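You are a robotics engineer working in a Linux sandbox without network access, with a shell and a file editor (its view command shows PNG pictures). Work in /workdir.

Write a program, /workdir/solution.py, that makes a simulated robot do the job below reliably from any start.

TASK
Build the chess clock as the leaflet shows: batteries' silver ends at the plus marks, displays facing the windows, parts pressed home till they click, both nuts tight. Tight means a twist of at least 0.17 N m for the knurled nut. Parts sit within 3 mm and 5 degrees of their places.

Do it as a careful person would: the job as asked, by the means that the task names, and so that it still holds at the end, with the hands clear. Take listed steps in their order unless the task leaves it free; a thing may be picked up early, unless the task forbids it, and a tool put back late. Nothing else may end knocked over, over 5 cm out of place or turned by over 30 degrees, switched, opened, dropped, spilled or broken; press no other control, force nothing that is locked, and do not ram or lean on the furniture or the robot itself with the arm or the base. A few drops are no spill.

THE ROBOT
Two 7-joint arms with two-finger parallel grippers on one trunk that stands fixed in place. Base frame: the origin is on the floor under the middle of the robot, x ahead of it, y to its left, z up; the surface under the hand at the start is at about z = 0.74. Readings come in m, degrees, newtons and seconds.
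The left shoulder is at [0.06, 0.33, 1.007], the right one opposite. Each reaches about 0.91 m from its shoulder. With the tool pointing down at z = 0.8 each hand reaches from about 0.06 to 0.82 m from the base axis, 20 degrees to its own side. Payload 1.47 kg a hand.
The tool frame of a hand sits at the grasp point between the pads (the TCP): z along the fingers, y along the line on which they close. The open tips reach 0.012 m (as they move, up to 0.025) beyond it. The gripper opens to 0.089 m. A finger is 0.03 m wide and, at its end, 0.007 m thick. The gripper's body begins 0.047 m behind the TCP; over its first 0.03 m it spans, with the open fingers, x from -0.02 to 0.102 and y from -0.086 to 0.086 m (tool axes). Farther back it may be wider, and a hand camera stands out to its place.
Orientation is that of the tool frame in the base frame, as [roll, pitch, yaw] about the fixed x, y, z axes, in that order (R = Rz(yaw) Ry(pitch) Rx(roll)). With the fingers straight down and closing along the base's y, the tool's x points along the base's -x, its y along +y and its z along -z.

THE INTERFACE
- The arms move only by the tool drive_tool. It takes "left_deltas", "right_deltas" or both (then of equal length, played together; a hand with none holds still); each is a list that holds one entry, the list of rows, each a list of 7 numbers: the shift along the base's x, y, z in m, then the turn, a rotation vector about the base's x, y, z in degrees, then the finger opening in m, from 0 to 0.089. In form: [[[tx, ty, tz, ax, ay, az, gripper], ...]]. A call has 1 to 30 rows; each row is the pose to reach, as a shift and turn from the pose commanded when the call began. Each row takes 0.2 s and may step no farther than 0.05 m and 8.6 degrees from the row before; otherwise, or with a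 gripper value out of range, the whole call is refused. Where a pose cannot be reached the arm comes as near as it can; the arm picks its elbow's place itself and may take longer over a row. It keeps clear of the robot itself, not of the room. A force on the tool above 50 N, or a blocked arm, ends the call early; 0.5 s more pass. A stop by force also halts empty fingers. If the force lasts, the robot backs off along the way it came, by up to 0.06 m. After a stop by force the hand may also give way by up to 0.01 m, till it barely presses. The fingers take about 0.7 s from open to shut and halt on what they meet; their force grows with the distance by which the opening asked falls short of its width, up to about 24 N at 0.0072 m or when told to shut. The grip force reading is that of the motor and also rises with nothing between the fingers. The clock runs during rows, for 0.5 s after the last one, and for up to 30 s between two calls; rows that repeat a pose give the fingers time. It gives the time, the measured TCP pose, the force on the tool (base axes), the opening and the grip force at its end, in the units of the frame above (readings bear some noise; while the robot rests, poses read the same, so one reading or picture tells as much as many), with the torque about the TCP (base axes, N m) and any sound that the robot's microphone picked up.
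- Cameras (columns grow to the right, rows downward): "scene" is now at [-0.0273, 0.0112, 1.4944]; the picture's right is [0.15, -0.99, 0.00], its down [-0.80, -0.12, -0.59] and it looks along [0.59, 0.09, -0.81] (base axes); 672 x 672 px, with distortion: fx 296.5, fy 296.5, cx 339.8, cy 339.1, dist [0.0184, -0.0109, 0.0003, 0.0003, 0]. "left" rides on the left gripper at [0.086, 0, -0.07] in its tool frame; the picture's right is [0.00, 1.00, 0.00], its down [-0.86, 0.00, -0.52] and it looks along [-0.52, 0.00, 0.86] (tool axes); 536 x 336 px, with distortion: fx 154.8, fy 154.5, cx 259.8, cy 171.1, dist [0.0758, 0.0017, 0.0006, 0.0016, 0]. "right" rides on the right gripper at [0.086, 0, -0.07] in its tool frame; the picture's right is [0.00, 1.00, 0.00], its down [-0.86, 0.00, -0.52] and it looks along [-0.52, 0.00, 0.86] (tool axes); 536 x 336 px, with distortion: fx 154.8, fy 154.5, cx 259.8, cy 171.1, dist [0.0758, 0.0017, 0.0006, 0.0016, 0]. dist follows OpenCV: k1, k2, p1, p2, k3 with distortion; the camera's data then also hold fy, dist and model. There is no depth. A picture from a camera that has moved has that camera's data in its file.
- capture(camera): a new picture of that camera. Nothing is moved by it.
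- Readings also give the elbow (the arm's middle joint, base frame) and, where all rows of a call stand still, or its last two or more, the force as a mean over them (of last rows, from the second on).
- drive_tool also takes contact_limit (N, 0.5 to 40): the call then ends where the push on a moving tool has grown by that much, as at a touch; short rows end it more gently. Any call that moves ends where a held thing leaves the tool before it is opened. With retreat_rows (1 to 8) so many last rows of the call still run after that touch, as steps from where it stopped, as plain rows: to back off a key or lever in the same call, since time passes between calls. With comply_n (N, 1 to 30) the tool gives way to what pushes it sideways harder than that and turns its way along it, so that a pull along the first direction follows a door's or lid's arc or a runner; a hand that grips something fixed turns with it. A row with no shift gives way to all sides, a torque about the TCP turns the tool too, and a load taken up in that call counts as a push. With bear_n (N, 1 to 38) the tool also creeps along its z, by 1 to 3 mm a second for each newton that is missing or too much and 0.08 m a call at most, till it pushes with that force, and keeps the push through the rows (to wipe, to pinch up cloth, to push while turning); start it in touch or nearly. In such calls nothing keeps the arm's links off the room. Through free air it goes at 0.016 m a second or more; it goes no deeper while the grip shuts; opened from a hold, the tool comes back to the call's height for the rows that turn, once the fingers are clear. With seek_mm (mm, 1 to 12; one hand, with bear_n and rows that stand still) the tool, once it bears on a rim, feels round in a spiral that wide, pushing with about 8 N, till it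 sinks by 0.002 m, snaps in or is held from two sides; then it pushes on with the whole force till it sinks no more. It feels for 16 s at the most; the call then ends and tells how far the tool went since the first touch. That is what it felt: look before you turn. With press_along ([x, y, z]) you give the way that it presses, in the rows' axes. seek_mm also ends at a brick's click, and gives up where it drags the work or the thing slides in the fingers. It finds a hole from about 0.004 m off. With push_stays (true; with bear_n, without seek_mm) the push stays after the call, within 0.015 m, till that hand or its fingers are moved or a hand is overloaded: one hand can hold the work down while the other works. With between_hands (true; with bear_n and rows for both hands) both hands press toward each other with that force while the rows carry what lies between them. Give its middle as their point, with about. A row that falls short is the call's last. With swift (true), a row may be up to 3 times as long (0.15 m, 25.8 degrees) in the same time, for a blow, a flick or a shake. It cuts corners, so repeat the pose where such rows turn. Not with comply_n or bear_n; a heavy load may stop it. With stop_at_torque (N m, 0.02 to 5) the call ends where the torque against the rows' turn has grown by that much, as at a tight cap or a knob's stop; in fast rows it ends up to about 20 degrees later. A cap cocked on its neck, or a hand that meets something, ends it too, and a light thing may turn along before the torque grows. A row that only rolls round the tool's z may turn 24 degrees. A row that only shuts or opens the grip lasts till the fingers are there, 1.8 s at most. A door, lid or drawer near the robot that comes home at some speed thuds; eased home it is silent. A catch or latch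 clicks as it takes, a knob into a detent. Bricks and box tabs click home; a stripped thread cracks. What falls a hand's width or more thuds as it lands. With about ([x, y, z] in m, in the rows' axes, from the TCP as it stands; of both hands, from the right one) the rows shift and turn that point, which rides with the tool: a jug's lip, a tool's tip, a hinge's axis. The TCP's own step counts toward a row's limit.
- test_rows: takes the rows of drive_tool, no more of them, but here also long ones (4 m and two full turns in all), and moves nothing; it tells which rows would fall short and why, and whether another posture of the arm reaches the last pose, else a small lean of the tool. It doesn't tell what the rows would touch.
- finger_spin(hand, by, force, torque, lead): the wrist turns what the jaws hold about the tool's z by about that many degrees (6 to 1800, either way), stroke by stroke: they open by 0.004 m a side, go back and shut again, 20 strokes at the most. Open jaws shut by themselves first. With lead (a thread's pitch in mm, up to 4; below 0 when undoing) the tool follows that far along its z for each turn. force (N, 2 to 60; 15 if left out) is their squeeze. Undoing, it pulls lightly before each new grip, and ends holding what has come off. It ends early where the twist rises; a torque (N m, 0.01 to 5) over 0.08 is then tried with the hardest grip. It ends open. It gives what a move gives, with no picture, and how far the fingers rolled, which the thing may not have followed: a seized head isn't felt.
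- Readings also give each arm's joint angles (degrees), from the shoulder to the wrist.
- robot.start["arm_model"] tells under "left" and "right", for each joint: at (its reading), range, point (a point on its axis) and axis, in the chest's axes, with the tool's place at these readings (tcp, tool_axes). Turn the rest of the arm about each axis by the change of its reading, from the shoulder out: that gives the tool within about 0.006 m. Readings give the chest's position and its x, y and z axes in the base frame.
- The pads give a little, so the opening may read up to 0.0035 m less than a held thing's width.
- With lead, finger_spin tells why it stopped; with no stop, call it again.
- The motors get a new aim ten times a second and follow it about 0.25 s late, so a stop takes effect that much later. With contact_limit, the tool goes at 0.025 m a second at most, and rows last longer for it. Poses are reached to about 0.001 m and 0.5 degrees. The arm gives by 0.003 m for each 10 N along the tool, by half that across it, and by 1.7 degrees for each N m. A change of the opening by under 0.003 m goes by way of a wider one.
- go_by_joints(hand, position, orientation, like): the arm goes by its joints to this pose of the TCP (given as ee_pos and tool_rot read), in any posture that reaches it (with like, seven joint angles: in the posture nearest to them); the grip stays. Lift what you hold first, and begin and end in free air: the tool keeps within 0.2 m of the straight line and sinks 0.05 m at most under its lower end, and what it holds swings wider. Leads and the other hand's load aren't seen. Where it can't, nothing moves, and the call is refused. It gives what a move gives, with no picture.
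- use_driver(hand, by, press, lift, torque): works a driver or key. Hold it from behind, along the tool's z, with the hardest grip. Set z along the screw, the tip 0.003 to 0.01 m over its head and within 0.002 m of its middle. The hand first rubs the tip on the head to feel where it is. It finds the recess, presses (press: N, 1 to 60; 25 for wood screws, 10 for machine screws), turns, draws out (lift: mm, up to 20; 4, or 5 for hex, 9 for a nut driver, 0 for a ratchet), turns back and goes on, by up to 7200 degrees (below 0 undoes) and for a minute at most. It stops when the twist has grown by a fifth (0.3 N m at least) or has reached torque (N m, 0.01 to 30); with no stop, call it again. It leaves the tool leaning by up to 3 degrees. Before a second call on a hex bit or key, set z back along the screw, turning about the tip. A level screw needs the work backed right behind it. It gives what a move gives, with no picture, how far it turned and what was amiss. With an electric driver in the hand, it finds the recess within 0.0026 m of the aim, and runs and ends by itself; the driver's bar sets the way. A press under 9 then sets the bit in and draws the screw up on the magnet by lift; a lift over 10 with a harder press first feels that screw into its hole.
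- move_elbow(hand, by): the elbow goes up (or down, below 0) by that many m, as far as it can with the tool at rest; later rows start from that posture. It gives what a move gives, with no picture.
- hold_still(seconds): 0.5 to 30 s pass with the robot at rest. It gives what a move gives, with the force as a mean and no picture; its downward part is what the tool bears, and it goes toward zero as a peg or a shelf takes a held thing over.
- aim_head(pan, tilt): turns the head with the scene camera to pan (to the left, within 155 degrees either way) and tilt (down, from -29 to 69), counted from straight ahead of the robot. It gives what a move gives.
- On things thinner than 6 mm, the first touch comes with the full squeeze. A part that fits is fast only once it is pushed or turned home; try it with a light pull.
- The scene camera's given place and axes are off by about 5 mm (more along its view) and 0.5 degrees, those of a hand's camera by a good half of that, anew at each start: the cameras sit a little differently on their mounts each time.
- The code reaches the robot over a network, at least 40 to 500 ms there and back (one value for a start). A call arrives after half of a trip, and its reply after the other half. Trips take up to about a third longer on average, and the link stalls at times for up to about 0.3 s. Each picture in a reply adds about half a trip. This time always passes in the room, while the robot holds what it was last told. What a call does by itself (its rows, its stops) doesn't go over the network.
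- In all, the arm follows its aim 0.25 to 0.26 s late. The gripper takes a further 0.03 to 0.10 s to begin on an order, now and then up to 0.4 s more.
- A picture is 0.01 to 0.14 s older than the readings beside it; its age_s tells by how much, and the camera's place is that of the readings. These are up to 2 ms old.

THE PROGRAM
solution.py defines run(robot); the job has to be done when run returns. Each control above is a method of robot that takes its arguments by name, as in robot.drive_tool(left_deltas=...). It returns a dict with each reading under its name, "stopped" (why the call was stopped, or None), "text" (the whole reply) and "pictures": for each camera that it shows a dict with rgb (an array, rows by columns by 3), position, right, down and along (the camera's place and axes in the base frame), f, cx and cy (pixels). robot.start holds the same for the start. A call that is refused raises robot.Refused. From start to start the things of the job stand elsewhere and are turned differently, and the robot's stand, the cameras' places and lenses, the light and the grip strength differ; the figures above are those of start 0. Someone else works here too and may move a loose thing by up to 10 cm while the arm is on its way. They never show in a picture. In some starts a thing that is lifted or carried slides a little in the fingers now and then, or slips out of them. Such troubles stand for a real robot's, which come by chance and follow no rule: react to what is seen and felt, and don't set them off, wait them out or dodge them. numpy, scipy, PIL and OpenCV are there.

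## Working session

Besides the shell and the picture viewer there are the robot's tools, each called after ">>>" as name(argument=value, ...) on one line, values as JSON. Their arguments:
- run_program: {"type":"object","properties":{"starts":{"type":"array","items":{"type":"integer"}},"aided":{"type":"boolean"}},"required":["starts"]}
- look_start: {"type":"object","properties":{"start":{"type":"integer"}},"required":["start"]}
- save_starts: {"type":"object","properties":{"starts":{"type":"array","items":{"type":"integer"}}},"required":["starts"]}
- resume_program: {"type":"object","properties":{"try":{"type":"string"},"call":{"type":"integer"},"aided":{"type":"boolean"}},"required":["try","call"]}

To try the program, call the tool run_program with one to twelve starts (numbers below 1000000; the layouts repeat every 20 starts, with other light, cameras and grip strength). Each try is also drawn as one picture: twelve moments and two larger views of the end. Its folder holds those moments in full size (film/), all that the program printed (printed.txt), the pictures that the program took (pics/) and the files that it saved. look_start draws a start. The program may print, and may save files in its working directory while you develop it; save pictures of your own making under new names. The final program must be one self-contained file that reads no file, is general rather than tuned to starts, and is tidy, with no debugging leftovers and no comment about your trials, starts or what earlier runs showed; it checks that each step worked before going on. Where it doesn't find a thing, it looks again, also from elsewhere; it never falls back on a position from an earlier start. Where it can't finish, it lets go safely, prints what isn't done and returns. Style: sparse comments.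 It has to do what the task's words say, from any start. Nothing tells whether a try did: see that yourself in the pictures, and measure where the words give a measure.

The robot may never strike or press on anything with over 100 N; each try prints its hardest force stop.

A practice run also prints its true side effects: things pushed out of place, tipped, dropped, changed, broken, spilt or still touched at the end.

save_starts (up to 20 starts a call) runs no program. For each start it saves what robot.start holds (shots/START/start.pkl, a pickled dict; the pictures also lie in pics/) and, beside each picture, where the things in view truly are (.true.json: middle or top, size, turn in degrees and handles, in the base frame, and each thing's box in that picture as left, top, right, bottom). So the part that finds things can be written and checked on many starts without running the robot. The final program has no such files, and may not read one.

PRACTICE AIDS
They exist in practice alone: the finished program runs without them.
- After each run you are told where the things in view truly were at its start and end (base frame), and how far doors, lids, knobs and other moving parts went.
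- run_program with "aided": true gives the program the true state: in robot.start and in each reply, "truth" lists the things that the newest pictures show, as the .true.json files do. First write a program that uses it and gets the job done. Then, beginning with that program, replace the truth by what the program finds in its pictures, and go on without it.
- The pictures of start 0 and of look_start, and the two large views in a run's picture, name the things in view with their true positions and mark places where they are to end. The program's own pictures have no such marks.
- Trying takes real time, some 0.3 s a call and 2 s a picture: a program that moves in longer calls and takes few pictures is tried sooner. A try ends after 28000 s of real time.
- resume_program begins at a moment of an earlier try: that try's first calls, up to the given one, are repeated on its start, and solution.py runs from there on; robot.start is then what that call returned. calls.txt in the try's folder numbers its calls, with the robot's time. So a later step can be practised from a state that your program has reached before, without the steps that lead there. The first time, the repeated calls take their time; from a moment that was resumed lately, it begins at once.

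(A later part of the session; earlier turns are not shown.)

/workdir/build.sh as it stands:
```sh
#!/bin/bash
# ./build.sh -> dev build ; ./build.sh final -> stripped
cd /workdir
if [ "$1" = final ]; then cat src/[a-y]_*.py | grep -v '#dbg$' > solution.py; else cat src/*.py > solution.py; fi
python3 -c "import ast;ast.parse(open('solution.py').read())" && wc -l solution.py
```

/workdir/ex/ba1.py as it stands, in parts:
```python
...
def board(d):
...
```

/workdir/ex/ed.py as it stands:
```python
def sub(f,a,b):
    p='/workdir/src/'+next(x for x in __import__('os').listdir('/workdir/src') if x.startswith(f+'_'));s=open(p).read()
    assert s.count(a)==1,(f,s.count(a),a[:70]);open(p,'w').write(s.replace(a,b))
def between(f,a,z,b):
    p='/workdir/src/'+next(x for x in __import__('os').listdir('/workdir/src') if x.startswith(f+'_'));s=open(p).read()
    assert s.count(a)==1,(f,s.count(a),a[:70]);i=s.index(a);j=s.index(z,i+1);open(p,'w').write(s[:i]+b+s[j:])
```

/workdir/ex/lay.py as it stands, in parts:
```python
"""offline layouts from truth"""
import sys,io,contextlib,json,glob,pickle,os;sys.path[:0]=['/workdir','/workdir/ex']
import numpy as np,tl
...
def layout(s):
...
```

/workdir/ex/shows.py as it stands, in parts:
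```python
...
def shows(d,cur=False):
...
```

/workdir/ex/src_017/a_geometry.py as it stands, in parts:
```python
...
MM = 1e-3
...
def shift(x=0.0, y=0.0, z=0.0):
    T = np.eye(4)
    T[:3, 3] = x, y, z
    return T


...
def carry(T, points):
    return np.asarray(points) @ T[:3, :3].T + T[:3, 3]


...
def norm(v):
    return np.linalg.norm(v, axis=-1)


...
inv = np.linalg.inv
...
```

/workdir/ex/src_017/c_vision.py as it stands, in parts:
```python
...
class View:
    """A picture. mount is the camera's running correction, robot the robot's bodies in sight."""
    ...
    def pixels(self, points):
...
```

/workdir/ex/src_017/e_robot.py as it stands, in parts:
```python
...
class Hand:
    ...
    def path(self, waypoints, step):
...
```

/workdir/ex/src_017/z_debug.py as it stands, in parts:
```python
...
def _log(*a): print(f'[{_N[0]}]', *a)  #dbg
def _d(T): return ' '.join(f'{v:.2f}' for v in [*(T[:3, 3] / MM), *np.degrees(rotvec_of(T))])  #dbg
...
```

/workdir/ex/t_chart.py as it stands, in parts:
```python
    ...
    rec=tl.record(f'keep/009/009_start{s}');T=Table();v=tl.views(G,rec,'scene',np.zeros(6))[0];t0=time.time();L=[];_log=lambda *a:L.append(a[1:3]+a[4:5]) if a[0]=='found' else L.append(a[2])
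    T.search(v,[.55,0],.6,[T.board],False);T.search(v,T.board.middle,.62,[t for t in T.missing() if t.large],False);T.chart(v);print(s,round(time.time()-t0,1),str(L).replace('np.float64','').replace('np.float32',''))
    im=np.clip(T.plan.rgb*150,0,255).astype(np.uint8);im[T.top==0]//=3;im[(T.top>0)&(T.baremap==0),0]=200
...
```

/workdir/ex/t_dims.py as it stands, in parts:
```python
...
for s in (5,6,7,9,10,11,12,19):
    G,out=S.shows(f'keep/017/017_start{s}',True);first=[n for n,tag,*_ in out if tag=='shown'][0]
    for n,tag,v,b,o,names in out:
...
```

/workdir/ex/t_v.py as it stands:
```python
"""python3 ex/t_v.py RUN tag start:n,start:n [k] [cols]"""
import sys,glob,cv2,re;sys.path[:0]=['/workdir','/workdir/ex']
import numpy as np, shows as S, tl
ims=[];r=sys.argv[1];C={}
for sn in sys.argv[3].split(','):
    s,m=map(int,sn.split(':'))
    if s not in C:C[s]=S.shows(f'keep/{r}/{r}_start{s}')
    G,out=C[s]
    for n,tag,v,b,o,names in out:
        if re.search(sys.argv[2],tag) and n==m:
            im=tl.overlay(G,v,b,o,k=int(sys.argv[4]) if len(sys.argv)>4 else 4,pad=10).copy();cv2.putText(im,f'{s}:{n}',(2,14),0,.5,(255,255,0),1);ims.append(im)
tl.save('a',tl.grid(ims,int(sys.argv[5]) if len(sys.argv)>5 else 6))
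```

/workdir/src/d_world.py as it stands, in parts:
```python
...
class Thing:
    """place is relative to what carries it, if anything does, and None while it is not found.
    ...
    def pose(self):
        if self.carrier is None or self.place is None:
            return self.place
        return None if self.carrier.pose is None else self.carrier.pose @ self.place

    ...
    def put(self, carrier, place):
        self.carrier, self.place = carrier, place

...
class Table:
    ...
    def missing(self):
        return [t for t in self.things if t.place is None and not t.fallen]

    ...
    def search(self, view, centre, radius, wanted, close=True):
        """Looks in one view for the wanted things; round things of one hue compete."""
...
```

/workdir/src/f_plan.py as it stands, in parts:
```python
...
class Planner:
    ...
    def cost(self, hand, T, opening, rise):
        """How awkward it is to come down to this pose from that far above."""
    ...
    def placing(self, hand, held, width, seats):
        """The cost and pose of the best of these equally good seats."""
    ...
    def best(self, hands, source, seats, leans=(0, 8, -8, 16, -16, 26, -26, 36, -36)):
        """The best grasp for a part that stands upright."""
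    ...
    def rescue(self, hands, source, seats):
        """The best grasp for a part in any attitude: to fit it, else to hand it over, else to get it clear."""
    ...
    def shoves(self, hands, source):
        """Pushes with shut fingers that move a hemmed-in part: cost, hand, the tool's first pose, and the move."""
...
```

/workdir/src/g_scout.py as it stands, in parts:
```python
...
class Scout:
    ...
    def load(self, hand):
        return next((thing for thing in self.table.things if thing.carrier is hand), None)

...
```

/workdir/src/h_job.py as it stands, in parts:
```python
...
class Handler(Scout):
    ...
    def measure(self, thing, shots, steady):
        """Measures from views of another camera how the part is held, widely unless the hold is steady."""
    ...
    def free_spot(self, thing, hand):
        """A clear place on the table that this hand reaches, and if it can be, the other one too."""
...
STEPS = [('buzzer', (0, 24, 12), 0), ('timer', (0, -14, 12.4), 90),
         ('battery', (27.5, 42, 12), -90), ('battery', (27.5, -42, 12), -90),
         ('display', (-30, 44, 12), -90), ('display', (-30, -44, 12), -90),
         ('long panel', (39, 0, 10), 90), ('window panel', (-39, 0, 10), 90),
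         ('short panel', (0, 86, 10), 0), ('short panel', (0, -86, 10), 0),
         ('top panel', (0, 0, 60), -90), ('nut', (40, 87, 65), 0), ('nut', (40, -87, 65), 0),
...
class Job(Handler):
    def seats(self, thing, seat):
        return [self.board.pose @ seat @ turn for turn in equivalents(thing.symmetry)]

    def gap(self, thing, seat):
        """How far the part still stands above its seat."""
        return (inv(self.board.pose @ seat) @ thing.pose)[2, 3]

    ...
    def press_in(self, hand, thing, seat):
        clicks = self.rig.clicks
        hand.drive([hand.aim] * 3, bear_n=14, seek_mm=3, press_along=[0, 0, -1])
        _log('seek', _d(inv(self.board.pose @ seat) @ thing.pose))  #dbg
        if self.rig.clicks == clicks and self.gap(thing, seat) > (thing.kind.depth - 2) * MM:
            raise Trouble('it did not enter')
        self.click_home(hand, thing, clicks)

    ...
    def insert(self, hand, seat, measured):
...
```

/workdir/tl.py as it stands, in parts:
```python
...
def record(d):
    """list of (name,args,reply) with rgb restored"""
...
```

```bash
cd /workdir && python3 - <<'EOF'
import sys; sys.path.insert(0,'/workdir/ex')
from ed import *
sub('h','''        _log('seek', _d(inv(self.board.pose @ seat) @ thing.pose))  #dbg
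        if self.rig.clicks == clicks and self.gap(thing, seat) > (thing.kind.depth - 2) * MM:
''','''        _log('seek', _d(inv(self.board.pose @ seat) @ thing.pose))  #dbg
        aside = norm((self.board.pose @ seat - thing.pose)[:2, 3])
        if self.rig.clicks == clicks and (aside > 0.004 or self.gap(thing, seat) > (thing.kind.depth - 2) * MM):
''')
EOF
cat > ex/t_nudge.py <<'EOF'
import sys,time;sys.path[:0]=['/workdir','/workdir/ex']
import lay;from lay import *
import shows as S
def scene(r,s,m,tagname):
    job=layout(s);tb=job.table;G,out=S.shows(f'keep/{r}/{r}_start{s}',True)
    n,tag,v,b,o,names=[x for x in out if x[0]==m and (tagname is None or x[1]==tagname)][0]
    nm={id(k.shape):n for n,k in G['KINDS'].items()}
    tb.things=[Thing(nm[id(sh)],None,T) for sh,T in o+b];tb.board=job.board=tb.things[0]
    return job,tb.things[-1],v
if __name__=='__main__':
  for r,s,m,step in [('017',0,107,0),('017',0,172,0),('017',5,175,2),('017',1,149,5)]:
    job,th,v=scene(r,s,m,'fell');name,at,yaw=STEPS[step];seat=pose(np.array(at)*MM,yaw);B=job.board.pose
    for it in range(5):
        p=Planner(job.table,th);t0=time.time();g=p.rescue(job.hands,th.pose,job.seats(th,seat));t1=time.time()
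        eff=p.cost(g.hand,th.pose@g.tool,g.opening,0) if g.hand else np.inf
        print(s,m,th.name,'at',carry(inv(B),th.middle)*1000,'rescue',round(g.cost,1),'effort',round(eff,1),'t',round(t1-t0))
        if eff<9:break
        c=min(p.shoves(job.hands,th.pose),key=first,default=[np.inf]*4);print('   shove',round(c[0],1),np.isfinite(c[0]) and (carry(inv(B),c[2][:3,3])*1000,c[3]*1000),'t',round(time.time()-t1))
        if not np.isfinite(c[0]):break
        th.place=shift(*c[3])@th.place;th.tried=[c[2]]
EOF
OMP_NUM_THREADS=1 timeout 550 python3 ex/t_nudge.py > /tmp/n.txt 2>&1 &
cat > /tmp/t.py <<'EOF'
import sys;sys.path[:0]=['/workdir','/workdir/ex']
from t_nudge import *
d='keep/017/017_start11';rec=tl.record(d);G,out=S.shows(d,True)
job,th,v=scene('017',11,[x[0] for x in out if x[0]>=48][0],None);tb=job.table
side=rec[48][1]['camera'];f=open(d+'/shows.pkl','rb');mount=None
while mount is None:
    x=pickle.load(f)
    if rec[x[1]][1]['camera']==side:mount=x[4]
tb.things=[t for t in tb.things if t.name not in('nut','yellow button')]+[Thing('nut'),Thing('nut'),Thing('yellow button')]
v=View(rec[48][2]['pictures'][side],mount,[]);tb.search(v,[.358,-.238],.2,tb.missing());print(v.eye,v.pixels(np.array([[.358,-.238,.75]])))
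EOF
OMP_NUM_THREADS=1 python3 /tmp/t.py 2>&1 | tail; wait; cat /tmp/n.txt
```

```text
[0]   option nut 0.65 0.2 [ 0.3  -0.37]
[0]   option nut 0.59 0.69 [ 0.36 -0.24]
[0]   option yellow button 0.91 0.9 [ 0.3  -0.37]
[0]   option yellow button 0.8 0.5 [ 0.36 -0.24]
[0] found yellow button 0.9 [ 0.3  -0.37] 0 0
[ 0.54 -0.11  0.98] [[280.34 207.8 ]]
0 107 buzzer at [ 16.17 -36.73  17.74] rescue 58.6 effort 11.3 t 46
   shove 17.4 (array([  4.64, -22.9 ,  43.27]), array([ 6.39, -7.7 ,  0.  ])) t 1
0 107 buzzer at [ 22.57 -44.41  17.74] rescue 40.7 effort 2.9 t 37
0 172 buzzer at [ 16.4  -36.45  18.24] rescue 59.5 effort 13.0 t 37
   shove 17.0 (array([  4.7 , -22.77,  43.76]), array([ 16.24, -19.01,  -0.  ])) t 1
0 172 buzzer at [ 32.65 -55.44  18.24] rescue 18.5 effort 1.8 t 28
5 175 battery at [52.75 47.95 14.8 ] rescue 42.0 effort 5.4 t 24
1 149 display at [-50.46 -31.93  14.29] rescue 29.8 effort 1.2 t 15
```

```bash
cd /workdir && ./build.sh && (OMP_NUM_THREADS=1 python3 ex/lay.py 1 12 2>&1 | tail -4 | cut -c1-400) & cd /workdir; cat > /tmp/t.py <<'EOF'
import sys;sys.path[:0]=['/workdir','/workdir/ex']
from t_nudge import *
for s in (5,6,10,12):
    job=layout(s);tb=job.table;th=[t for t in tb.things if t.name=='buzzer'][0];seat=pose(np.array(STEPS[0][1])*MM)
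    p=Planner(tb,th);g=p.best(job.hands,th.pose,job.seats(th,seat));th.symmetry=90
    print(s,g.hand.side,[round(p.placing(g.hand,g.held@pose(yaw=y),.0148,job.seats(th,seat))[0],1) for y in range(0,90,5)])
    G,out=S.shows(f'keep/017/017_start{s}',True);sh=[x for x in out if x[1]=='shown'][:2];h=[x for x in out if x[1]=='hold'][0]
    fr=lambda x:min((T for _,T in x[2].robot),key=lambda T:norm((T-x[3][0][1])[:3,3]))
    th.put(g.hand,inv(fr(h))@h[3][0][1]);job.measure(th,[(x[2],fr(x),None) for x in sh],True)
    spot=job.free_spot(th,g.hand);p=Planner(tb,th);print('   ',[round(p.best(job.hands,pose(spot,y),job.seats(th,seat),(0,8,-8)).cost,1) for y in (0,30,60)])
EOF
OMP_NUM_THREADS=1 python3 /tmp/t.py 2>&1 | sed 's/np.float64//g' | tail -14; wait
```

```text
1914 solution.py
1 [ 0.48 -0.1 ] 10s 
12 [0.64 0.  ] 9s timer:23(p3 l26 a6) batte:6(p4 l0 a0) batte:6(p4 l8 a0) batte:6(p4 l8 a0) long :7(p0 l0 a9) nut:inf
5 right [(1.6), (1.8), (1.9), (2.0), (2.9), (10.6), (14.8), (13.8), (17.8), (17.8), (17.8), (13.7), (14.8), (10.6), (2.9), (2.0), (2.0), (1.8)]
[0]   shown 0.94 174 -0.45 0.65 0.60 -0.04 -0.09 40.68 
    [(2.8), (2.8), (2.8)]
6 right [(1.8), (1.9), (2.6), (10.5), (17.0), (10.6), (14.8), (13.9), (13.4), (16.9), (14.9), (14.2), (16.0), (16.2), (17.0), (10.5), (2.6), (1.9)]
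[0]   shown 0.87 195 0.26 -0.96 0.94 -1.04 0.41 52.65 
    [(2.8), (2.8), (2.8)]
10 left [(1.6), (1.8), (2.0), (2.0), (2.9), (10.6), (14.8), (13.7), (17.8), (17.8), (17.8), (13.8), (14.8), (10.6), (2.9), (2.0), (1.9), (1.8)]
[0]   shown 0.86 173 -0.37 -0.01 1.11 -0.12 0.13 63.86 
    [(2.5), (2.5), (2.5)]
12 right [(1.6), (1.8), (1.9), (2.0), (2.9), (10.6), (14.8), (13.8), (17.8), (17.8), (17.8), (13.7), (14.8), (10.6), (2.9), (2.0), (2.0), (1.8)]
[0]   shown 0.78 156 -0.59 0.14 1.13 -0.18 -0.46 39.71 
    [(2.7), (2.7), (2.7)]
```

```bash
cd /workdir; rm -rf ex/src_018; cp -r src ex/src_018; ./build.sh
```

```text
1914 solution.py
```

>>> run_program(starts=[20,21,22,43,44,28,33,34,35,36,37,38])

```text
start 20: the program ran to its end; ended at 1487 s after 556 calls; force stops 0; side effects: none; picture: runs/018_start20/film.png
truly, at the start (base frame, m): window panel middle [0.575, 0.405, 0.769], turned -106.0 degrees; long panel middle [0.623, 0.391, 0.769], turned -106.0 degrees; short panel middle [0.541, 0.469, 0.769], turned -106.0 degrees; short panel middle [0.512, 0.369, 0.769], turned -106.0 degrees; top panel middle [0.553, -0.177, 0.749], turned -131.0 degrees; timer module middle [0.602, -0.32, 0.747], turned -145.0 degrees; buzzer middle [0.41, 0.296, 0.748], turned -109.0 degrees; battery middle [0.399, 0.242, 0.747], turned -91.0 degrees; display module middle [0.332, 0.336, 0.762], turned -96.0 degrees; battery middle [0.414, 0.557, 0.747], turned 112.0 degrees; display module middle [0.323, 0.251, 0.762], turned -96.0 degrees; knurled nut middle [0.38, -0.126, 0.746], turned -55.0 degrees; knurled nut middle [0.391, -0.344, 0.746], turned 54.0 degrees; large button middle [0.401, 0.083, 0.748], turned 116.0 degrees; large button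 middle [0.652, 0.122, 0.748], turned -139.0 degrees; small button middle [0.398, 0.014, 0.748], turned 22.0 degrees
truly, at the end (base frame, m): window panel middle [0.45, 0.097, 0.775], turned 92.0 degrees; short panel middle [0.492, 0.013, 0.775], turned -178.0 degrees; top panel middle [0.489, 0.099, 0.809], turned -88.0 degrees; display module middle [0.46, 0.054, 0.771], turned -88.0 degrees; display module middle [0.457, 0.142, 0.771], turned -88.0 degrees; knurled nut middle [0.525, 0.188, 0.811], turned -47.0 degrees; knurled nut middle [0.532, 0.014, 0.811], turned 99.0 degrees; large button middle [0.487, 0.151, 0.815], turned 4.0 degrees; large button middle [0.491, 0.047, 0.815], turned -78.0 degrees; small button middle [0.459, 0.098, 0.815], turned -20.0 degrees; small button middle [0.519, 0.1, 0.815], turned 112.0 degrees; battery holder middle [0.335, 0.45, 0.743], turned -90.0 degrees; display holder middle [0.328, 0.294, 0.744], turned -96.0 degrees; panel rack middle [0.575, 0.405, 0.748], turned -106.0 degrees
[554] DONE red button board 488.41 98.49 740.16 0.00 0.00 2.17 
The clock is built.

start 21: the program ran to its end; ended at 433 s after 182 calls; force stops 0; side effects: none; picture: runs/018_start21/film.png
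truly, at the start (base frame, m): window panel middle [0.514, 0.148, 0.769], turned -95.0 degrees; long panel middle [0.563, 0.144, 0.769], turned -95.0 degrees; short panel middle [0.469, 0.205, 0.769], turned -95.0 degrees; short panel middle [0.459, 0.101, 0.769], turned -95.0 degrees; top panel middle [0.55, -0.535, 0.749], turned 76.0 degrees; timer module middle [0.4, -0.155, 0.747], turned -158.0 degrees; buzzer middle [0.362, -0.545, 0.748], turned -42.0 degrees; battery middle [0.318, 0.002, 0.747], turned 11.0 degrees; display module middle [0.363, 0.159, 0.762], turned -97.0 degrees; battery middle [0.398, 0.241, 0.747], turned -35.0 degrees; display module middle [0.352, 0.074, 0.762], turned -97.0 degrees; knurled nut middle [0.447, -0.316, 0.746], turned 159.0 degrees; knurled nut middle [0.403, -0.425, 0.746], turned -64.0 degrees; large button middle [0.41, -0.257, 0.748], turned -70.0 degrees; large button middle [0.328, -0.197, 0.748], turned 125.0 degrees; small button middle [0.593, -0.223, 0.748], turned 136.0 degrees
truly, at the end (base frame, m): window panel middle [0.514, 0.148, 0.769], turned -95.0 degrees; long panel middle [0.563, 0.144, 0.769], turned -95.0 degrees; short panel middle [0.469, 0.205, 0.769], turned -95.0 degrees; short panel middle [0.459, 0.101, 0.769], turned -95.0 degrees; top panel middle [0.55, -0.535, 0.749], turned 76.0 degrees; timer module middle [0.485, -0.112, 0.759], turned -89.0 degrees; buzzer middle [0.484, -0.074, 0.761], turned 85.0 degrees; battery middle [0.513, -0.14, 0.759], turned -89.0 degrees; display module middle [0.363, 0.159, 0.762], turned -97.0 degrees; battery middle [0.512, -0.056, 0.759], turned -88.0 degrees; display module middle [0.352, 0.074, 0.762], turned -97.0 degrees; knurled nut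 middle [0.447, -0.316, 0.746], turned 159.0 degrees; knurled nut middle [0.403, -0.425, 0.746], turned -64.0 degrees; large button middle [0.41, -0.257, 0.748], turned -70.0 degrees; large button middle [0.328, -0.197, 0.748], turned 125.0 degrees; small button middle [0.593, -0.223, 0.748], turned 136.0 degrees
[182] PLAN display inf None RELAY
Stopped at the display: neither hand can get at it. Not fitted: display, display, long panel, window panel, short panel, short panel, top panel, nut, nut, white button, black button, yellow button, red button

start 22: the program ran to its end; ended at 1420 s after 582 calls; force stops 0; side effects: none; picture: runs/018_start22/film.png
truly, at the start (base frame, m): window panel middle [0.721, 0.281, 0.769], turned -76.0 degrees; long panel middle [0.77, 0.293, 0.769], turned -76.0 degrees; short panel middle [0.66, 0.32, 0.769], turned -76.0 degrees; short panel middle [0.685, 0.219, 0.769], turned -76.0 degrees; top panel middle [0.802, -0.186, 0.749], turned -4.0 degrees; timer module middle [0.707, -0.086, 0.747], turned 14.0 degrees; buzzer middle [0.73, 0.047, 0.748], turned 133.0 degrees; battery middle [0.498, 0.302, 0.747], turned 160.0 degrees; display module middle [0.469, 0.197, 0.762], turned -83.0 degrees; battery middle [0.513, 0.024, 0.747], turned 118.0 degrees; display module middle [0.479, 0.111, 0.762], turned -83.0 degrees; knurled nut middle [0.457, -0.287, 0.746], turned -121.0 degrees; knurled nut middle [0.476, -0.358, 0.746], turned -117.0 degrees; large button middle [0.519, -0.109, 0.748], turned 136.0 degrees; large button middle [0.43, -0.111, 0.748], turned -63.0 degrees; small button middle [0.533, -0.43, 0.748], turned 29.0 degrees
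truly, at the end (base frame, m): window panel middle [0.597, 0.05, 0.775], turned -89.0 degrees; short panel middle [0.638, -0.035, 0.775], turned 1.0 degrees; top panel middle [0.637, 0.05, 0.809], turned -89.0 degrees; display module middle [0.607, 0.005, 0.771], turned -89.0 degrees; display module middle [0.605, 0.093, 0.771], turned -88.0 degrees; knurled nut middle [0.678, -0.035, 0.811], turned -106.0 degrees; knurled nut middle [0.674, 0.139, 0.811], turned -76.0 degrees; large button middle [0.635, 0.103, 0.815], turned 122.0 degrees; large button middle [0.638, -0.001, 0.815], turned -32.0 degrees; small button middle [0.606, 0.05, 0.815], turned 46.0 degrees; small button middle [0.666, 0.051, 0.815], turned -58.0 degrees; battery holder middle [0.485, 0.4, 0.743], turned -90.0 degrees
[580] DONE red button board 636.59 50.39 740.21 0.00 0.00 1.44 
The clock is built.

start 43: the program ran to its end; ended at 571 s after 247 calls; force stops 0; side effects: none; picture: runs/018_start43/film.png
truly, at the start (base frame, m): window panel middle [0.576, 0.32, 0.769], turned -72.0 degrees; long panel middle [0.623, 0.336, 0.769], turned -72.0 degrees; short panel middle [0.512, 0.353, 0.769], turned -72.0 degrees; short panel middle [0.545, 0.255, 0.769], turned -72.0 degrees; top panel middle [0.566, -0.152, 0.749], turned -173.0 degrees; timer module middle [0.449, -0.002, 0.747], turned 129.0 degrees; buzzer middle [0.372, -0.416, 0.748], turned -46.0 degrees; battery middle [0.355, 0.474, 0.747], turned -32.0 degrees; display module middle [0.356, 0.276, 0.762], turned -95.0 degrees; battery middle [0.439, 0.159, 0.747], turned 164.0 degrees; display module middle [0.349, 0.191, 0.762], turned -95.0 degrees; knurled nut middle [0.39, -0.276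, 0.746], turned -179.0 degrees; knurled nut middle [0.38, -0.113, 0.746], turned 152.0 degrees; large button middle [0.395, 0.007, 0.748], turned -20.0 degrees; large button middle [0.449, -0.344, 0.748], turned 81.0 degrees; small button middle [0.378, -0.321, 0.748], turned -140.0 degrees
truly, at the end (base frame, m): window panel middle [0.576, 0.32, 0.769], turned -72.0 degrees; long panel middle [0.623, 0.336, 0.769], turned -72.0 degrees; short panel middle [0.512, 0.353, 0.769], turned -72.0 degrees; short panel middle [0.545, 0.255, 0.769], turned -72.0 degrees; top panel middle [0.566, -0.152, 0.749], turned -173.0 degrees; timer module middle [0.535, 0.037, 0.759], turned 91.0 degrees; buzzer middle [0.534, 0.076, 0.761], turned 90.0 degrees; battery middle [0.563, 0.01, 0.759], turned -89.0 degrees; display module middle [0.356, 0.276, 0.762], turned -95.0 degrees; battery middle [0.562, 0.094, 0.759], turned -90.0 degrees; display module middle [0.349, 0.191, 0.762], turned -95.0 degrees; knurled nut middle [0.39, -0.276, 0.746], turned -179.0 degrees; knurled nut middle [0.38, -0.113, 0.746], turned 152.0 degrees; large button middle [0.395, 0.007, 0.748], turned -20.0 degrees; large button middle [0.449, -0.344, 0.748], turned 81.0 degrees; small button middle [0.378, -0.321, 0.748], turned -140.0 degrees
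[247] PLAN display inf None RELAY
Stopped at the display: neither hand can get at it. Not fitted: display, display, long panel, window panel, short panel, short panel, top panel, nut, nut, white button, black button, yellow button, red button

start 44: the program ran to its end; ended at 1533 s after 584 calls; force stops 0; side effects: none; picture: runs/018_start44/film.png
truly, at the start (base frame, m): window panel middle [0.603, 0.34, 0.769], turned -128.0 degrees; long panel middle [0.642, 0.309, 0.769], turned -128.0 degrees; short panel middle [0.595, 0.411, 0.769], turned -128.0 degrees; short panel middle [0.531, 0.33, 0.769], turned -128.0 degrees; top panel middle [0.549, -0.284, 0.749], turned -176.0 degrees; timer module middle [0.453, 0.194, 0.747], turned -83.0 degrees; buzzer middle [0.485, -0.033, 0.748], turned 95.0 degrees; battery middle [0.38, 0.569, 0.747], turned 25.0 degrees; display module middle [0.391, 0.309, 0.762], turned -89.0 degrees; battery middle [0.328, 0.275, 0.747], turned -51.0 degrees; display module middle [0.392, 0.223, 0.762], turned -89.0 degrees; knurled nut middle [0.376, -0.043, 0.746], turned -54.0 degrees; knurled nut middle [0.477, -0.074, 0.746], turned 57.0 degrees; large button middle [0.617, -0.08, 0.748], turned 128.0 degrees; large button middle [0.572, -0.135, 0.748], turned -77.0 degrees; small button middle [0.45, 0.123, 0.748], turned 20.0 degrees
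truly, at the end (base frame, m): window panel middle [0.491, 0.091, 0.775], turned 93.0 degrees; long panel middle [0.569, 0.094, 0.775], turned 93.0 degrees; short panel middle [0.534, 0.007, 0.775], turned -177.0 degrees; top panel middle [0.53, 0.092, 0.809], turned -87.0 degrees; display module middle [0.502, 0.047, 0.771], turned -88.0 degrees; display module middle [0.498, 0.135, 0.771], turned -87.0 degrees; knurled nut middle [0.574, 0.008, 0.811], turned -62.0 degrees; knurled nut middle [0.565, 0.181, 0.811], turned 14.0 degrees; large button middle [0.527, 0.144, 0.815], turned 160.0 degrees; large button middle [0.532, 0.041, 0.815], turned -30.0 degrees; small button middle [0.5, 0.091, 0.815], turned -157.0 degrees; small button middle [0.56, 0.094, 0.815], turned 127.0 degrees; battery holder middle [0.385, 0.45, 0.743], turned -90.0 degrees; display holder middle [0.391, 0.266, 0.744], turned -89.0 degrees
[582] DONE red button board 530.10 92.61 739.86 0.00 0.00 2.60 
The clock is built.

start 28: the program ran to its end; ended at 740 s after 271 calls; force stops 0; side effects: none; picture: runs/018_start28/film.png
truly, at the start (base frame, m): window panel middle [0.585, 0.204, 0.769], turned -74.0 degrees; long panel middle [0.633, 0.218, 0.769], turned -74.0 degrees; short panel middle [0.523, 0.241, 0.769], turned -74.0 degrees; short panel middle [0.551, 0.141, 0.769], turned -74.0 degrees; top panel middle [0.582, -0.334, 0.749], turned -92.0 degrees; timer module middle [0.69, -0.303, 0.747], turned -48.0 degrees; buzzer middle [0.387, -0.407, 0.748], turned 78.0 degrees; battery middle [0.45, 0.385, 0.747], turned 109.0 degrees; display module middle [0.342, 0.139, 0.762], turned -81.0 degrees; battery middle [0.453, 0.077, 0.747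], turned -123.0 degrees; display module middle [0.356, 0.054, 0.762], turned -81.0 degrees; knurled nut middle [0.477, -0.334, 0.746], turned -44.0 degrees; knurled nut middle [0.469, -0.425, 0.746], turned -121.0 degrees; large button middle [0.401, -0.308, 0.748], turned 91.0 degrees; large button middle [0.593, -0.521, 0.748], turned -8.0 degrees; small button middle [0.685, -0.168, 0.748], turned 123.0 degrees
truly, at the end (base frame, m): window panel middle [0.585, 0.204, 0.769], turned -74.0 degrees; long panel middle [0.633, 0.218, 0.769], turned -74.0 degrees; short panel middle [0.523, 0.241, 0.769], turned -74.0 degrees; short panel middle [0.551, 0.141, 0.769], turned -74.0 degrees; top panel middle [0.582, -0.334, 0.749], turned -92.0 degrees; timer module middle [0.535, -0.063, 0.759], turned 91.0 degrees; buzzer middle [0.535, -0.025, 0.761], turned 175.0 degrees; battery middle [0.563, -0.091, 0.759], turned -89.0 degrees; display module middle [0.342, 0.139, 0.762], turned -81.0 degrees; battery middle [0.562, -0.007, 0.759], turned -90.0 degrees; display module middle [0.356, 0.054, 0.762], turned -81.0 degrees; knurled nut middle [0.477, -0.334, 0.746], turned -44.0 degrees; knurled nut middle [0.469, -0.425, 0.746], turned -121.0 degrees; large button middle [0.401, -0.308, 0.748], turned 91.0 degrees; large button middle [0.593, -0.521, 0.748], turned -8.0 degrees; small button middle [0.685, -0.168, 0.748], turned 123.0 degrees
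[271] PLAN display inf None RELAY
Stopped at the display: neither hand can get at it. Not fitted: display, display, long panel, window panel, short panel, short panel, top panel, nut, nut, white button, black button, yellow button, red button

start 33: the program ran to its end; ended at 1314 s after 514 calls; force stops 0; side effects: none; picture: runs/018_start33/film.png
truly, at the start (base frame, m): window panel middle [0.732, 0.313, 0.769], turned -101.0 degrees; long panel middle [0.781, 0.304, 0.769], turned -101.0 degrees; short panel middle [0.692, 0.374, 0.769], turned -101.0 degrees; short panel middle [0.673, 0.272, 0.769], turned -101.0 degrees; top panel middle [0.777, -0.11, 0.749], turned -96.0 degrees; timer module middle [0.536, -0.36, 0.747], turned 107.0 degrees; buzzer middle [0.477, 0.037, 0.748], turned -126.0 degrees; battery middle [0.574, 0.401, 0.747], turned 45.0 degrees; display module middle [0.497, 0.197, 0.762], turned -101.0 degrees; battery middle [0.452, 0.309, 0.747], turned -100.0 degrees; display module middle [0.48, 0.113, 0.762], turned -101.0 degrees; knurled nut middle [0.478, -0.13, 0.746], turned -101.0 degrees; knurled nut middle [0.605, -0.267, 0.746], turned 27.0 degrees; large button middle [0.466, -0.288, 0.748], turned 172.0 degrees; large button middle [0.528, 0.032, 0.748], turned -30.0 degrees; small button middle [0.48, -0.083, 0.748], turned -46.0 degrees
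truly, at the end (base frame, m): window panel middle [0.594, 0.048, 0.775], turned 91.0 degrees; short panel middle [0.635, -0.037, 0.775], turned -178.0 degrees; top panel middle [0.633, 0.049, 0.809], turned -89.0 degrees; display module middle [0.604, 0.005, 0.771], turned -89.0 degrees; display module middle [0.602, 0.092, 0.771], turned -88.0 degrees; knurled nut middle [0.671, 0.137, 0.811], turned -124.0 degrees; knurled nut middle [0.675, -0.037, 0.811], turned 63.0 degrees; large button middle [0.631, 0.101, 0.815], turned -158.0 degrees; large button middle [0.634, -0.003, 0.815], turned -58.0 degrees; small button middle [0.603, 0.048, 0.815], turned -75.0 degrees; small button middle [0.663, 0.05, 0.815], turned -32.0 degrees; battery holder middle [0.485, 0.4, 0.743], turned -90.0 degrees
[512] DONE red button board 632.78 48.70 739.87 0.00 0.00 1.34 
The clock is built.

start 34: the program ran to its end; ended at 1414 s after 553 calls; force stops 0; side effects: none; picture: runs/018_start34/film.png
truly, at the start (base frame, m): window panel middle [0.572, 0.259, 0.769], turned -98.0 degrees; long panel middle [0.622, 0.252, 0.769], turned -98.0 degrees; short panel middle [0.53, 0.317, 0.769], turned -98.0 degrees; short panel middle [0.516, 0.214, 0.769], turned -98.0 degrees; top panel middle [0.66, -0.193, 0.749], turned -90.0 degrees; timer module middle [0.335, 0.017, 0.747], turned -94.0 degrees; buzzer middle [0.46, -0.302, 0.748], turned 41.0 degrees; battery middle [0.412, -0.031, 0.747], turned -101.0 degrees; display module middle [0.391, 0.184, 0.762], turned -90.0 degrees; battery middle [0.447, 0.267, 0.747], turned -102.0 degrees; display module middle [0.391, 0.098, 0.762], turned -90.0 degrees; knurled nut middle [0.47,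 -0.235, 0.746], turned 111.0 degrees; knurled nut middle [0.548, -0.331, 0.746], turned -2.0 degrees; large button middle [0.46, -0.142, 0.748], turned -35.0 degrees; large button middle [0.403, -0.365, 0.748], turned 92.0 degrees; small button middle [0.578, -0.369, 0.748], turned 179.0 degrees
truly, at the end (base frame, m): window panel middle [0.496, 0.002, 0.775], turned -90.0 degrees; long panel middle [0.575, 0.002, 0.775], turned -90.0 degrees; short panel middle [0.536, -0.084, 0.775], turned 180.0 degrees; short panel middle [0.536, 0.088, 0.775], turned 180.0 degrees; top panel middle [0.535, 0.002, 0.809], turned -90.0 degrees; timer module middle [0.536, -0.012, 0.759], turned -90.0 degrees; buzzer middle [0.536, 0.026, 0.761], turned 179.0 degrees; battery middle [0.563, -0.04, 0.759], turned -91.0 degrees; display module middle [0.506, -0.042, 0.771], turned -90.0 degrees; battery middle [0.563, 0.044, 0.759], turned -90.0 degrees; display module middle [0.506, 0.046, 0.771], turned -90.0 degrees; knurled nut middle [0.576, 0.089, 0.811], turned 39.0 degrees; knurled nut middle [0.575, -0.085, 0.811], turned 41.0 degrees; large button middle [0.536, 0.054, 0.815], turned -5.0 degrees; large button middle [0.535, -0.05, 0.815], turned 151.0 degrees; small button middle [0.506, 0.002, 0.815], turned 179.0 degrees
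[552] DONE red button board 535.40 1.64 739.77 0.00 0.00 -0.22 
The clock is built.

start 35: the program ran to its end; ended at 2493 s after 905 calls; force stops 0; side effects: none; picture: runs/018_start35/film.png
truly, at the start (base frame, m): window panel middle [0.489, 0.19, 0.769], turned -72.0 degrees; long panel middle [0.536, 0.206, 0.769], turned -72.0 degrees; short panel middle [0.425, 0.224, 0.769], turned -72.0 degrees; short panel middle [0.458, 0.125, 0.769], turned -72.0 degrees; top panel middle [0.609, -0.201, 0.749], turned 89.0 degrees; timer module middle [0.372, -0.103, 0.747], turned 82.0 degrees; buzzer middle [0.613, -0.429, 0.748], turned -3.0 degrees; battery middle [0.535, 0.38, 0.747], turned 109.0 degrees; display module middle [0.344, 0.166, 0.762], turned -88.0 degrees; battery middle [0.326, -0.002, 0.747], turned -51.0 degrees; display module middle [0.347, 0.08, 0.762], turned -88.0 degrees; knurled nut middle [0.351, -0.343, 0.746], turned 161.0 degrees; knurled nut middle [0.305, -0.345, 0.746], turned 9.0 degrees; large button middle [0.619, -0.341, 0.748], turned 111.0 degrees; large button middle [0.494, -0.354, 0.748], turned -159.0 degrees; small button middle [0.301, -0.185, 0.748], turned 98.0 degrees
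truly, at the end (base frame, m): window panel middle [0.445, -0.05, 0.775], turned -91.0 degrees; long panel middle [0.523, -0.052, 0.775], turned -91.0 degrees; short panel middle [0.482, -0.137, 0.775], turned -1.0 degrees; short panel middle [0.485, 0.034, 0.775], turned -1.0 degrees; top panel middle [0.484, -0.051, 0.809], turned -91.0 degrees; timer module middle [0.483, -0.066, 0.759], turned -91.0 degrees; buzzer middle [0.484, -0.028, 0.761], turned -1.0 degrees; battery middle [0.51, -0.094, 0.759], turned -91.0 degrees; display module middle [0.453, -0.096, 0.771], turned -91.0 degrees; battery middle [0.512, -0.01, 0.759], turned -91.0 degrees; display module middle [0.454, -0.007, 0.771], turned -91.0 degrees; knurled nut middle [0.525, 0.034, 0.811], turned 101.0 degrees; knurled nut middle [0.522, -0.14, 0.811], turned 13.0 degrees; large button middle [0.485, 0.0, 0.815], turned -176.0 degrees; large button middle [0.483, -0.104, 0.815], turned -99.0 degrees; small button middle [0.454, -0.051, 0.815], turned 66.0 degrees
[904] DONE red button board 483.52 -51.92 740.38 0.00 0.00 -1.12 
The clock is built.

start 36: the program ran to its end; ended at 1279 s after 454 calls; force stops 0; side effects: none; picture: runs/018_start36/film.png
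truly, at the start (base frame, m): window panel middle [0.613, 0.314, 0.769], turned -108.0 degrees; long panel middle [0.661, 0.299, 0.769], turned -108.0 degrees; short panel middle [0.581, 0.379, 0.769], turned -108.0 degrees; short panel middle [0.55, 0.28, 0.769], turned -108.0 degrees; top panel middle [0.638, -0.184, 0.749], turned -112.0 degrees; timer module middle [0.707, 0.11, 0.747], turned -151.0 degrees; buzzer middle [0.53, -0.455, 0.748], turned 172.0 degrees; battery middle [0.383, 0.231, 0.747], turned -87.0 degrees; display module middle [0.453, 0.222, 0.762], turned -72.0 degrees; battery middle [0.441, 0.462, 0.747], turned -12.0 degrees; display module middle [0.479, 0.14, 0.762], turned -72.0 degrees; knurled nut middle [0.373, -0.251, 0.746], turned 1.0 degrees; knurled nut middle [0.439, -0.148, 0.746], turned -12.0 degrees; large button middle [0.448, -0.29, 0.748], turned -134.0 degrees; large button middle [0.518, -0.113, 0.748], turned -124.0 degrees; small button middle [0.511, -0.061, 0.748], turned -28.0 degrees
truly, at the end (base frame, m): window panel middle [0.547, 0.051, 0.775], turned 91.0 degrees; long panel middle [0.625, 0.052, 0.775], turned 91.0 degrees; short panel middle [0.588, -0.033, 0.775], turned -179.0 degrees; top panel middle [0.587, 0.052, 0.809], turned -89.0 degrees; display module middle [0.557, 0.007, 0.771], turned -89.0 degrees; display module middle [0.556, 0.096, 0.771], turned -89.0 degrees; knurled nut middle [0.625, 0.14, 0.811], turned 12.0 degrees; knurled nut middle [0.628, -0.034, 0.811], turned -6.0 degrees; large button middle [0.585, 0.104, 0.815], turned -73.0 degrees; large button middle [0.587, 0.0, 0.815], turned -108.0 degrees; small button middle [0.556, 0.052, 0.815], turned -42.0 degrees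; small button middle [0.616, 0.053, 0.815], turned 74.0 degrees; battery holder middle [0.435, 0.4, 0.743], turned -90.0 degrees
[452] DONE red button board 586.01 52.43 739.97 0.00 0.00 1.07 
The clock is built.

start 37: the program ran to its end; ended at 1435 s after 535 calls; force stops 0; side effects: none; picture: runs/018_start37/film.png
truly, at the start (base frame, m): window panel middle [0.614, 0.172, 0.769], turned -96.0 degrees; long panel middle [0.664, 0.166, 0.769], turned -96.0 degrees; short panel middle [0.57, 0.229, 0.769], turned -96.0 degrees; short panel middle [0.559, 0.126, 0.769], turned -96.0 degrees; top panel middle [0.662, -0.447, 0.749], turned 153.0 degrees; timer module middle [0.479, -0.02, 0.747], turned 101.0 degrees; buzzer middle [0.572, -0.237, 0.748], turned -120.0 degrees; battery middle [0.418, -0.078, 0.747], turned -95.0 degrees; display module middle [0.446, 0.137, 0.762], turned -70.0 degrees; battery middle [0.418, 0.223, 0.747], turned 113.0 degrees; display module middle [0.476, 0.057, 0.762], turned -70.0 degrees; knurled nut middle [0.508, -0.276, 0.746], turned 75.0 degrees; knurled nut middle [0.438, -0.379, 0.746], turned -166.0 degrees; large button middle [0.466, -0.136, 0.748], turned 106.0 degrees; large button middle [0.51, -0.49, 0.748], turned -169.0 degrees; small button middle [0.445, -0.426, 0.748], turned -127.0 degrees
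truly, at the end (base frame, m): window panel middle [0.548, -0.052, 0.775], turned -89.0 degrees; long panel middle [0.626, -0.05, 0.775], turned -89.0 degrees; short panel middle [0.589, -0.138, 0.775], turned 1.0 degrees; short panel middle [0.586, 0.034, 0.775], turned 1.0 degrees; top panel middle [0.588, -0.052, 0.809], turned -89.0 degrees; timer module middle [0.588, -0.066, 0.759], turned 91.0 degrees; buzzer middle [0.587, -0.028, 0.761], turned 5.0 degrees; battery middle [0.614, -0.009, 0.759], turned -90.0 degrees; display module middle [0.558, -0.096, 0.771], turned -90.0 degrees; battery middle [0.616, -0.093, 0.759], turned -89.0 degrees; display module middle [0.557, -0.008, 0.771], turned -89.0 degrees; knurled nut middle [0.629, -0.138, 0.811], turned -34.0 degrees; knurled nut middle [0.626, 0.036, 0.811], turned 170.0 degrees; large button middle [0.587, 0.0, 0.815], turned 137.0 degrees; large button middle [0.588, -0.104, 0.815], turned -93.0 degrees; small button middle [0.558, -0.052, 0.815], turned -112.0 degrees
[534] DONE red button board 587.64 -52.06 739.83 0.00 0.00 0.74 
The clock is built.

start 38: the program ran to its end; ended at 1677 s after 622 calls; force stops 0; side effects: none; picture: runs/018_start38/film.png
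truly, at the start (base frame, m): window panel middle [0.638, 0.16, 0.769], turned -74.0 degrees; long panel middle [0.686, 0.174, 0.769], turned -74.0 degrees; short panel middle [0.576, 0.196, 0.769], turned -74.0 degrees; short panel middle [0.605, 0.096, 0.769], turned -74.0 degrees; top panel middle [0.377, -0.307, 0.749], turned -86.0 degrees; timer module middle [0.376, -0.042, 0.747], turned 120.0 degrees; buzzer middle [0.434, -0.44, 0.748], turned -125.0 degrees; battery middle [0.506, 0.085, 0.747], turned -3.0 degrees; display module middle [0.418, 0.142, 0.762], turned -86.0 degrees; battery middle [0.392, -0.143, 0.747], turned 131.0 degrees; display module middle [0.425, 0.056, 0.762], turned -86.0 degrees; knurled nut middle [0.496, -0.315, 0.746], turned -50.0 degrees; knurled nut middle [0.367, -0.537, 0.746], turned 77.0 degrees; large button middle [0.649, -0.467, 0.748], turned 47.0 degrees; large button middle [0.754, -0.374, 0.748], turned 40.0 degrees; small button middle [0.613, -0.004, 0.748], turned -136.0 degrees
truly, at the end (base frame, m): window panel middle [0.398, -0.089, 0.775], turned -84.0 degrees; long panel middle [0.475, -0.081, 0.775], turned -84.0 degrees; short panel middle [0.445, -0.171, 0.775], turned 6.0 degrees; short panel middle [0.428, 0.0, 0.775], turned 6.0 degrees; top panel middle [0.437, -0.085, 0.809], turned -84.0 degrees; timer module middle [0.438, -0.1, 0.759], turned 96.0 degrees; buzzer middle [0.434, -0.062, 0.761], turned 3.0 degrees; battery middle [0.459, -0.041, 0.759], turned -85.0 degrees; display module middle [0.402, -0.045, 0.771], turned -84.0 degrees; battery middle [0.468, -0.125, 0.759], turned -85.0 degrees; display module middle [0.411, -0.132, 0.771], turned -84.0 degrees; knurled nut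 middle [0.467, 0.005, 0.811], turned -97.0 degrees; knurled nut middle [0.485, -0.168, 0.811], turned 169.0 degrees; large button middle [0.431, -0.034, 0.815], turned 97.0 degrees; large button middle [0.441, -0.137, 0.815], turned 103.0 degrees; small button middle [0.406, -0.089, 0.815], turned -158.0 degrees
[621] DONE red button board 436.04 -85.53 740.15 0.00 0.00 5.71 
The clock is built.
```

```bash
cd /workdir && ls runs | tail -20 && mkdir -p keep/018 && cp -r runs/018_* keep/018/ ; ls keep/018; wc -l src/*.py; cat ev sl
```

```text
017_start12
017_start19
017_start3
017_start4
017_start5
017_start6
017_start7
017_start9
018_start20
018_start21
018_start22
018_start28
018_start33
018_start34
018_start35
018_start36
018_start37
018_start38
018_start43
018_start44
018_start20
018_start21
018_start22
018_start28
018_start33
018_start34
018_start35
018_start36
018_start37
018_start38
018_start43
018_start44
   207 src/a_geometry.py
    80 src/b_models.py
   271 src/c_vision.py
   305 src/d_world.py
   178 src/e_robot.py
   183 src/f_plan.py
   204 src/g_scout.py
   443 src/h_job.py
    43 src/z_debug.py
  1914 total
#!/bin/bash
# ev RUN START...: events
r=$1; shift
for s in $*; do echo "== $s"; grep -h "DROP\|TROUBLE\|FOUND\|HANDOVER\|SETDOWN\|Stopped\|DEFEAT\|Error\|RELAY\|taken${M:+\|$M}" keep/$r/${r}_start$s/log.txt | sed 's/  */ /g; s/board .*true/true/; s/\(\.[0-9][0-9][0-9]\)[0-9]*/\1/g; s/true-est/e/; s/\(HANDOVER [a-z ]*\).*/\1/; s/\(taken [0-9.]*\).*/\1/;s/\(PLAN [a-z ]*[0-9.]*\).*RELAY/\1 RELAY/' | cut -c1-110 | awk '{k=$0; sub(/^\[[0-9]*\]/,"",k); if (k!=p && k!=q) print; q=p; p=k}'; done
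#!/bin/bash
# sl RUN START from to [width]: log slice
awk -v a=$3 -v b=$4 '{ if (match($0,/\[[0-9]+\]/)) n=substr($0,RSTART+1,RLENGTH-2)+0; if (n>=a && n<=b) print }' keep/$1/$1_start$2/log.txt | grep -v "${X:-track\|go_by_\|option\|orient}" | sed "s/the [a-z]* tool went since the first touch/went/; s/it sank and bears again, or is held from two sides/sank/; s/drive_ //; s/array//; s/  */ /g" | ./f ${5:-200}
```

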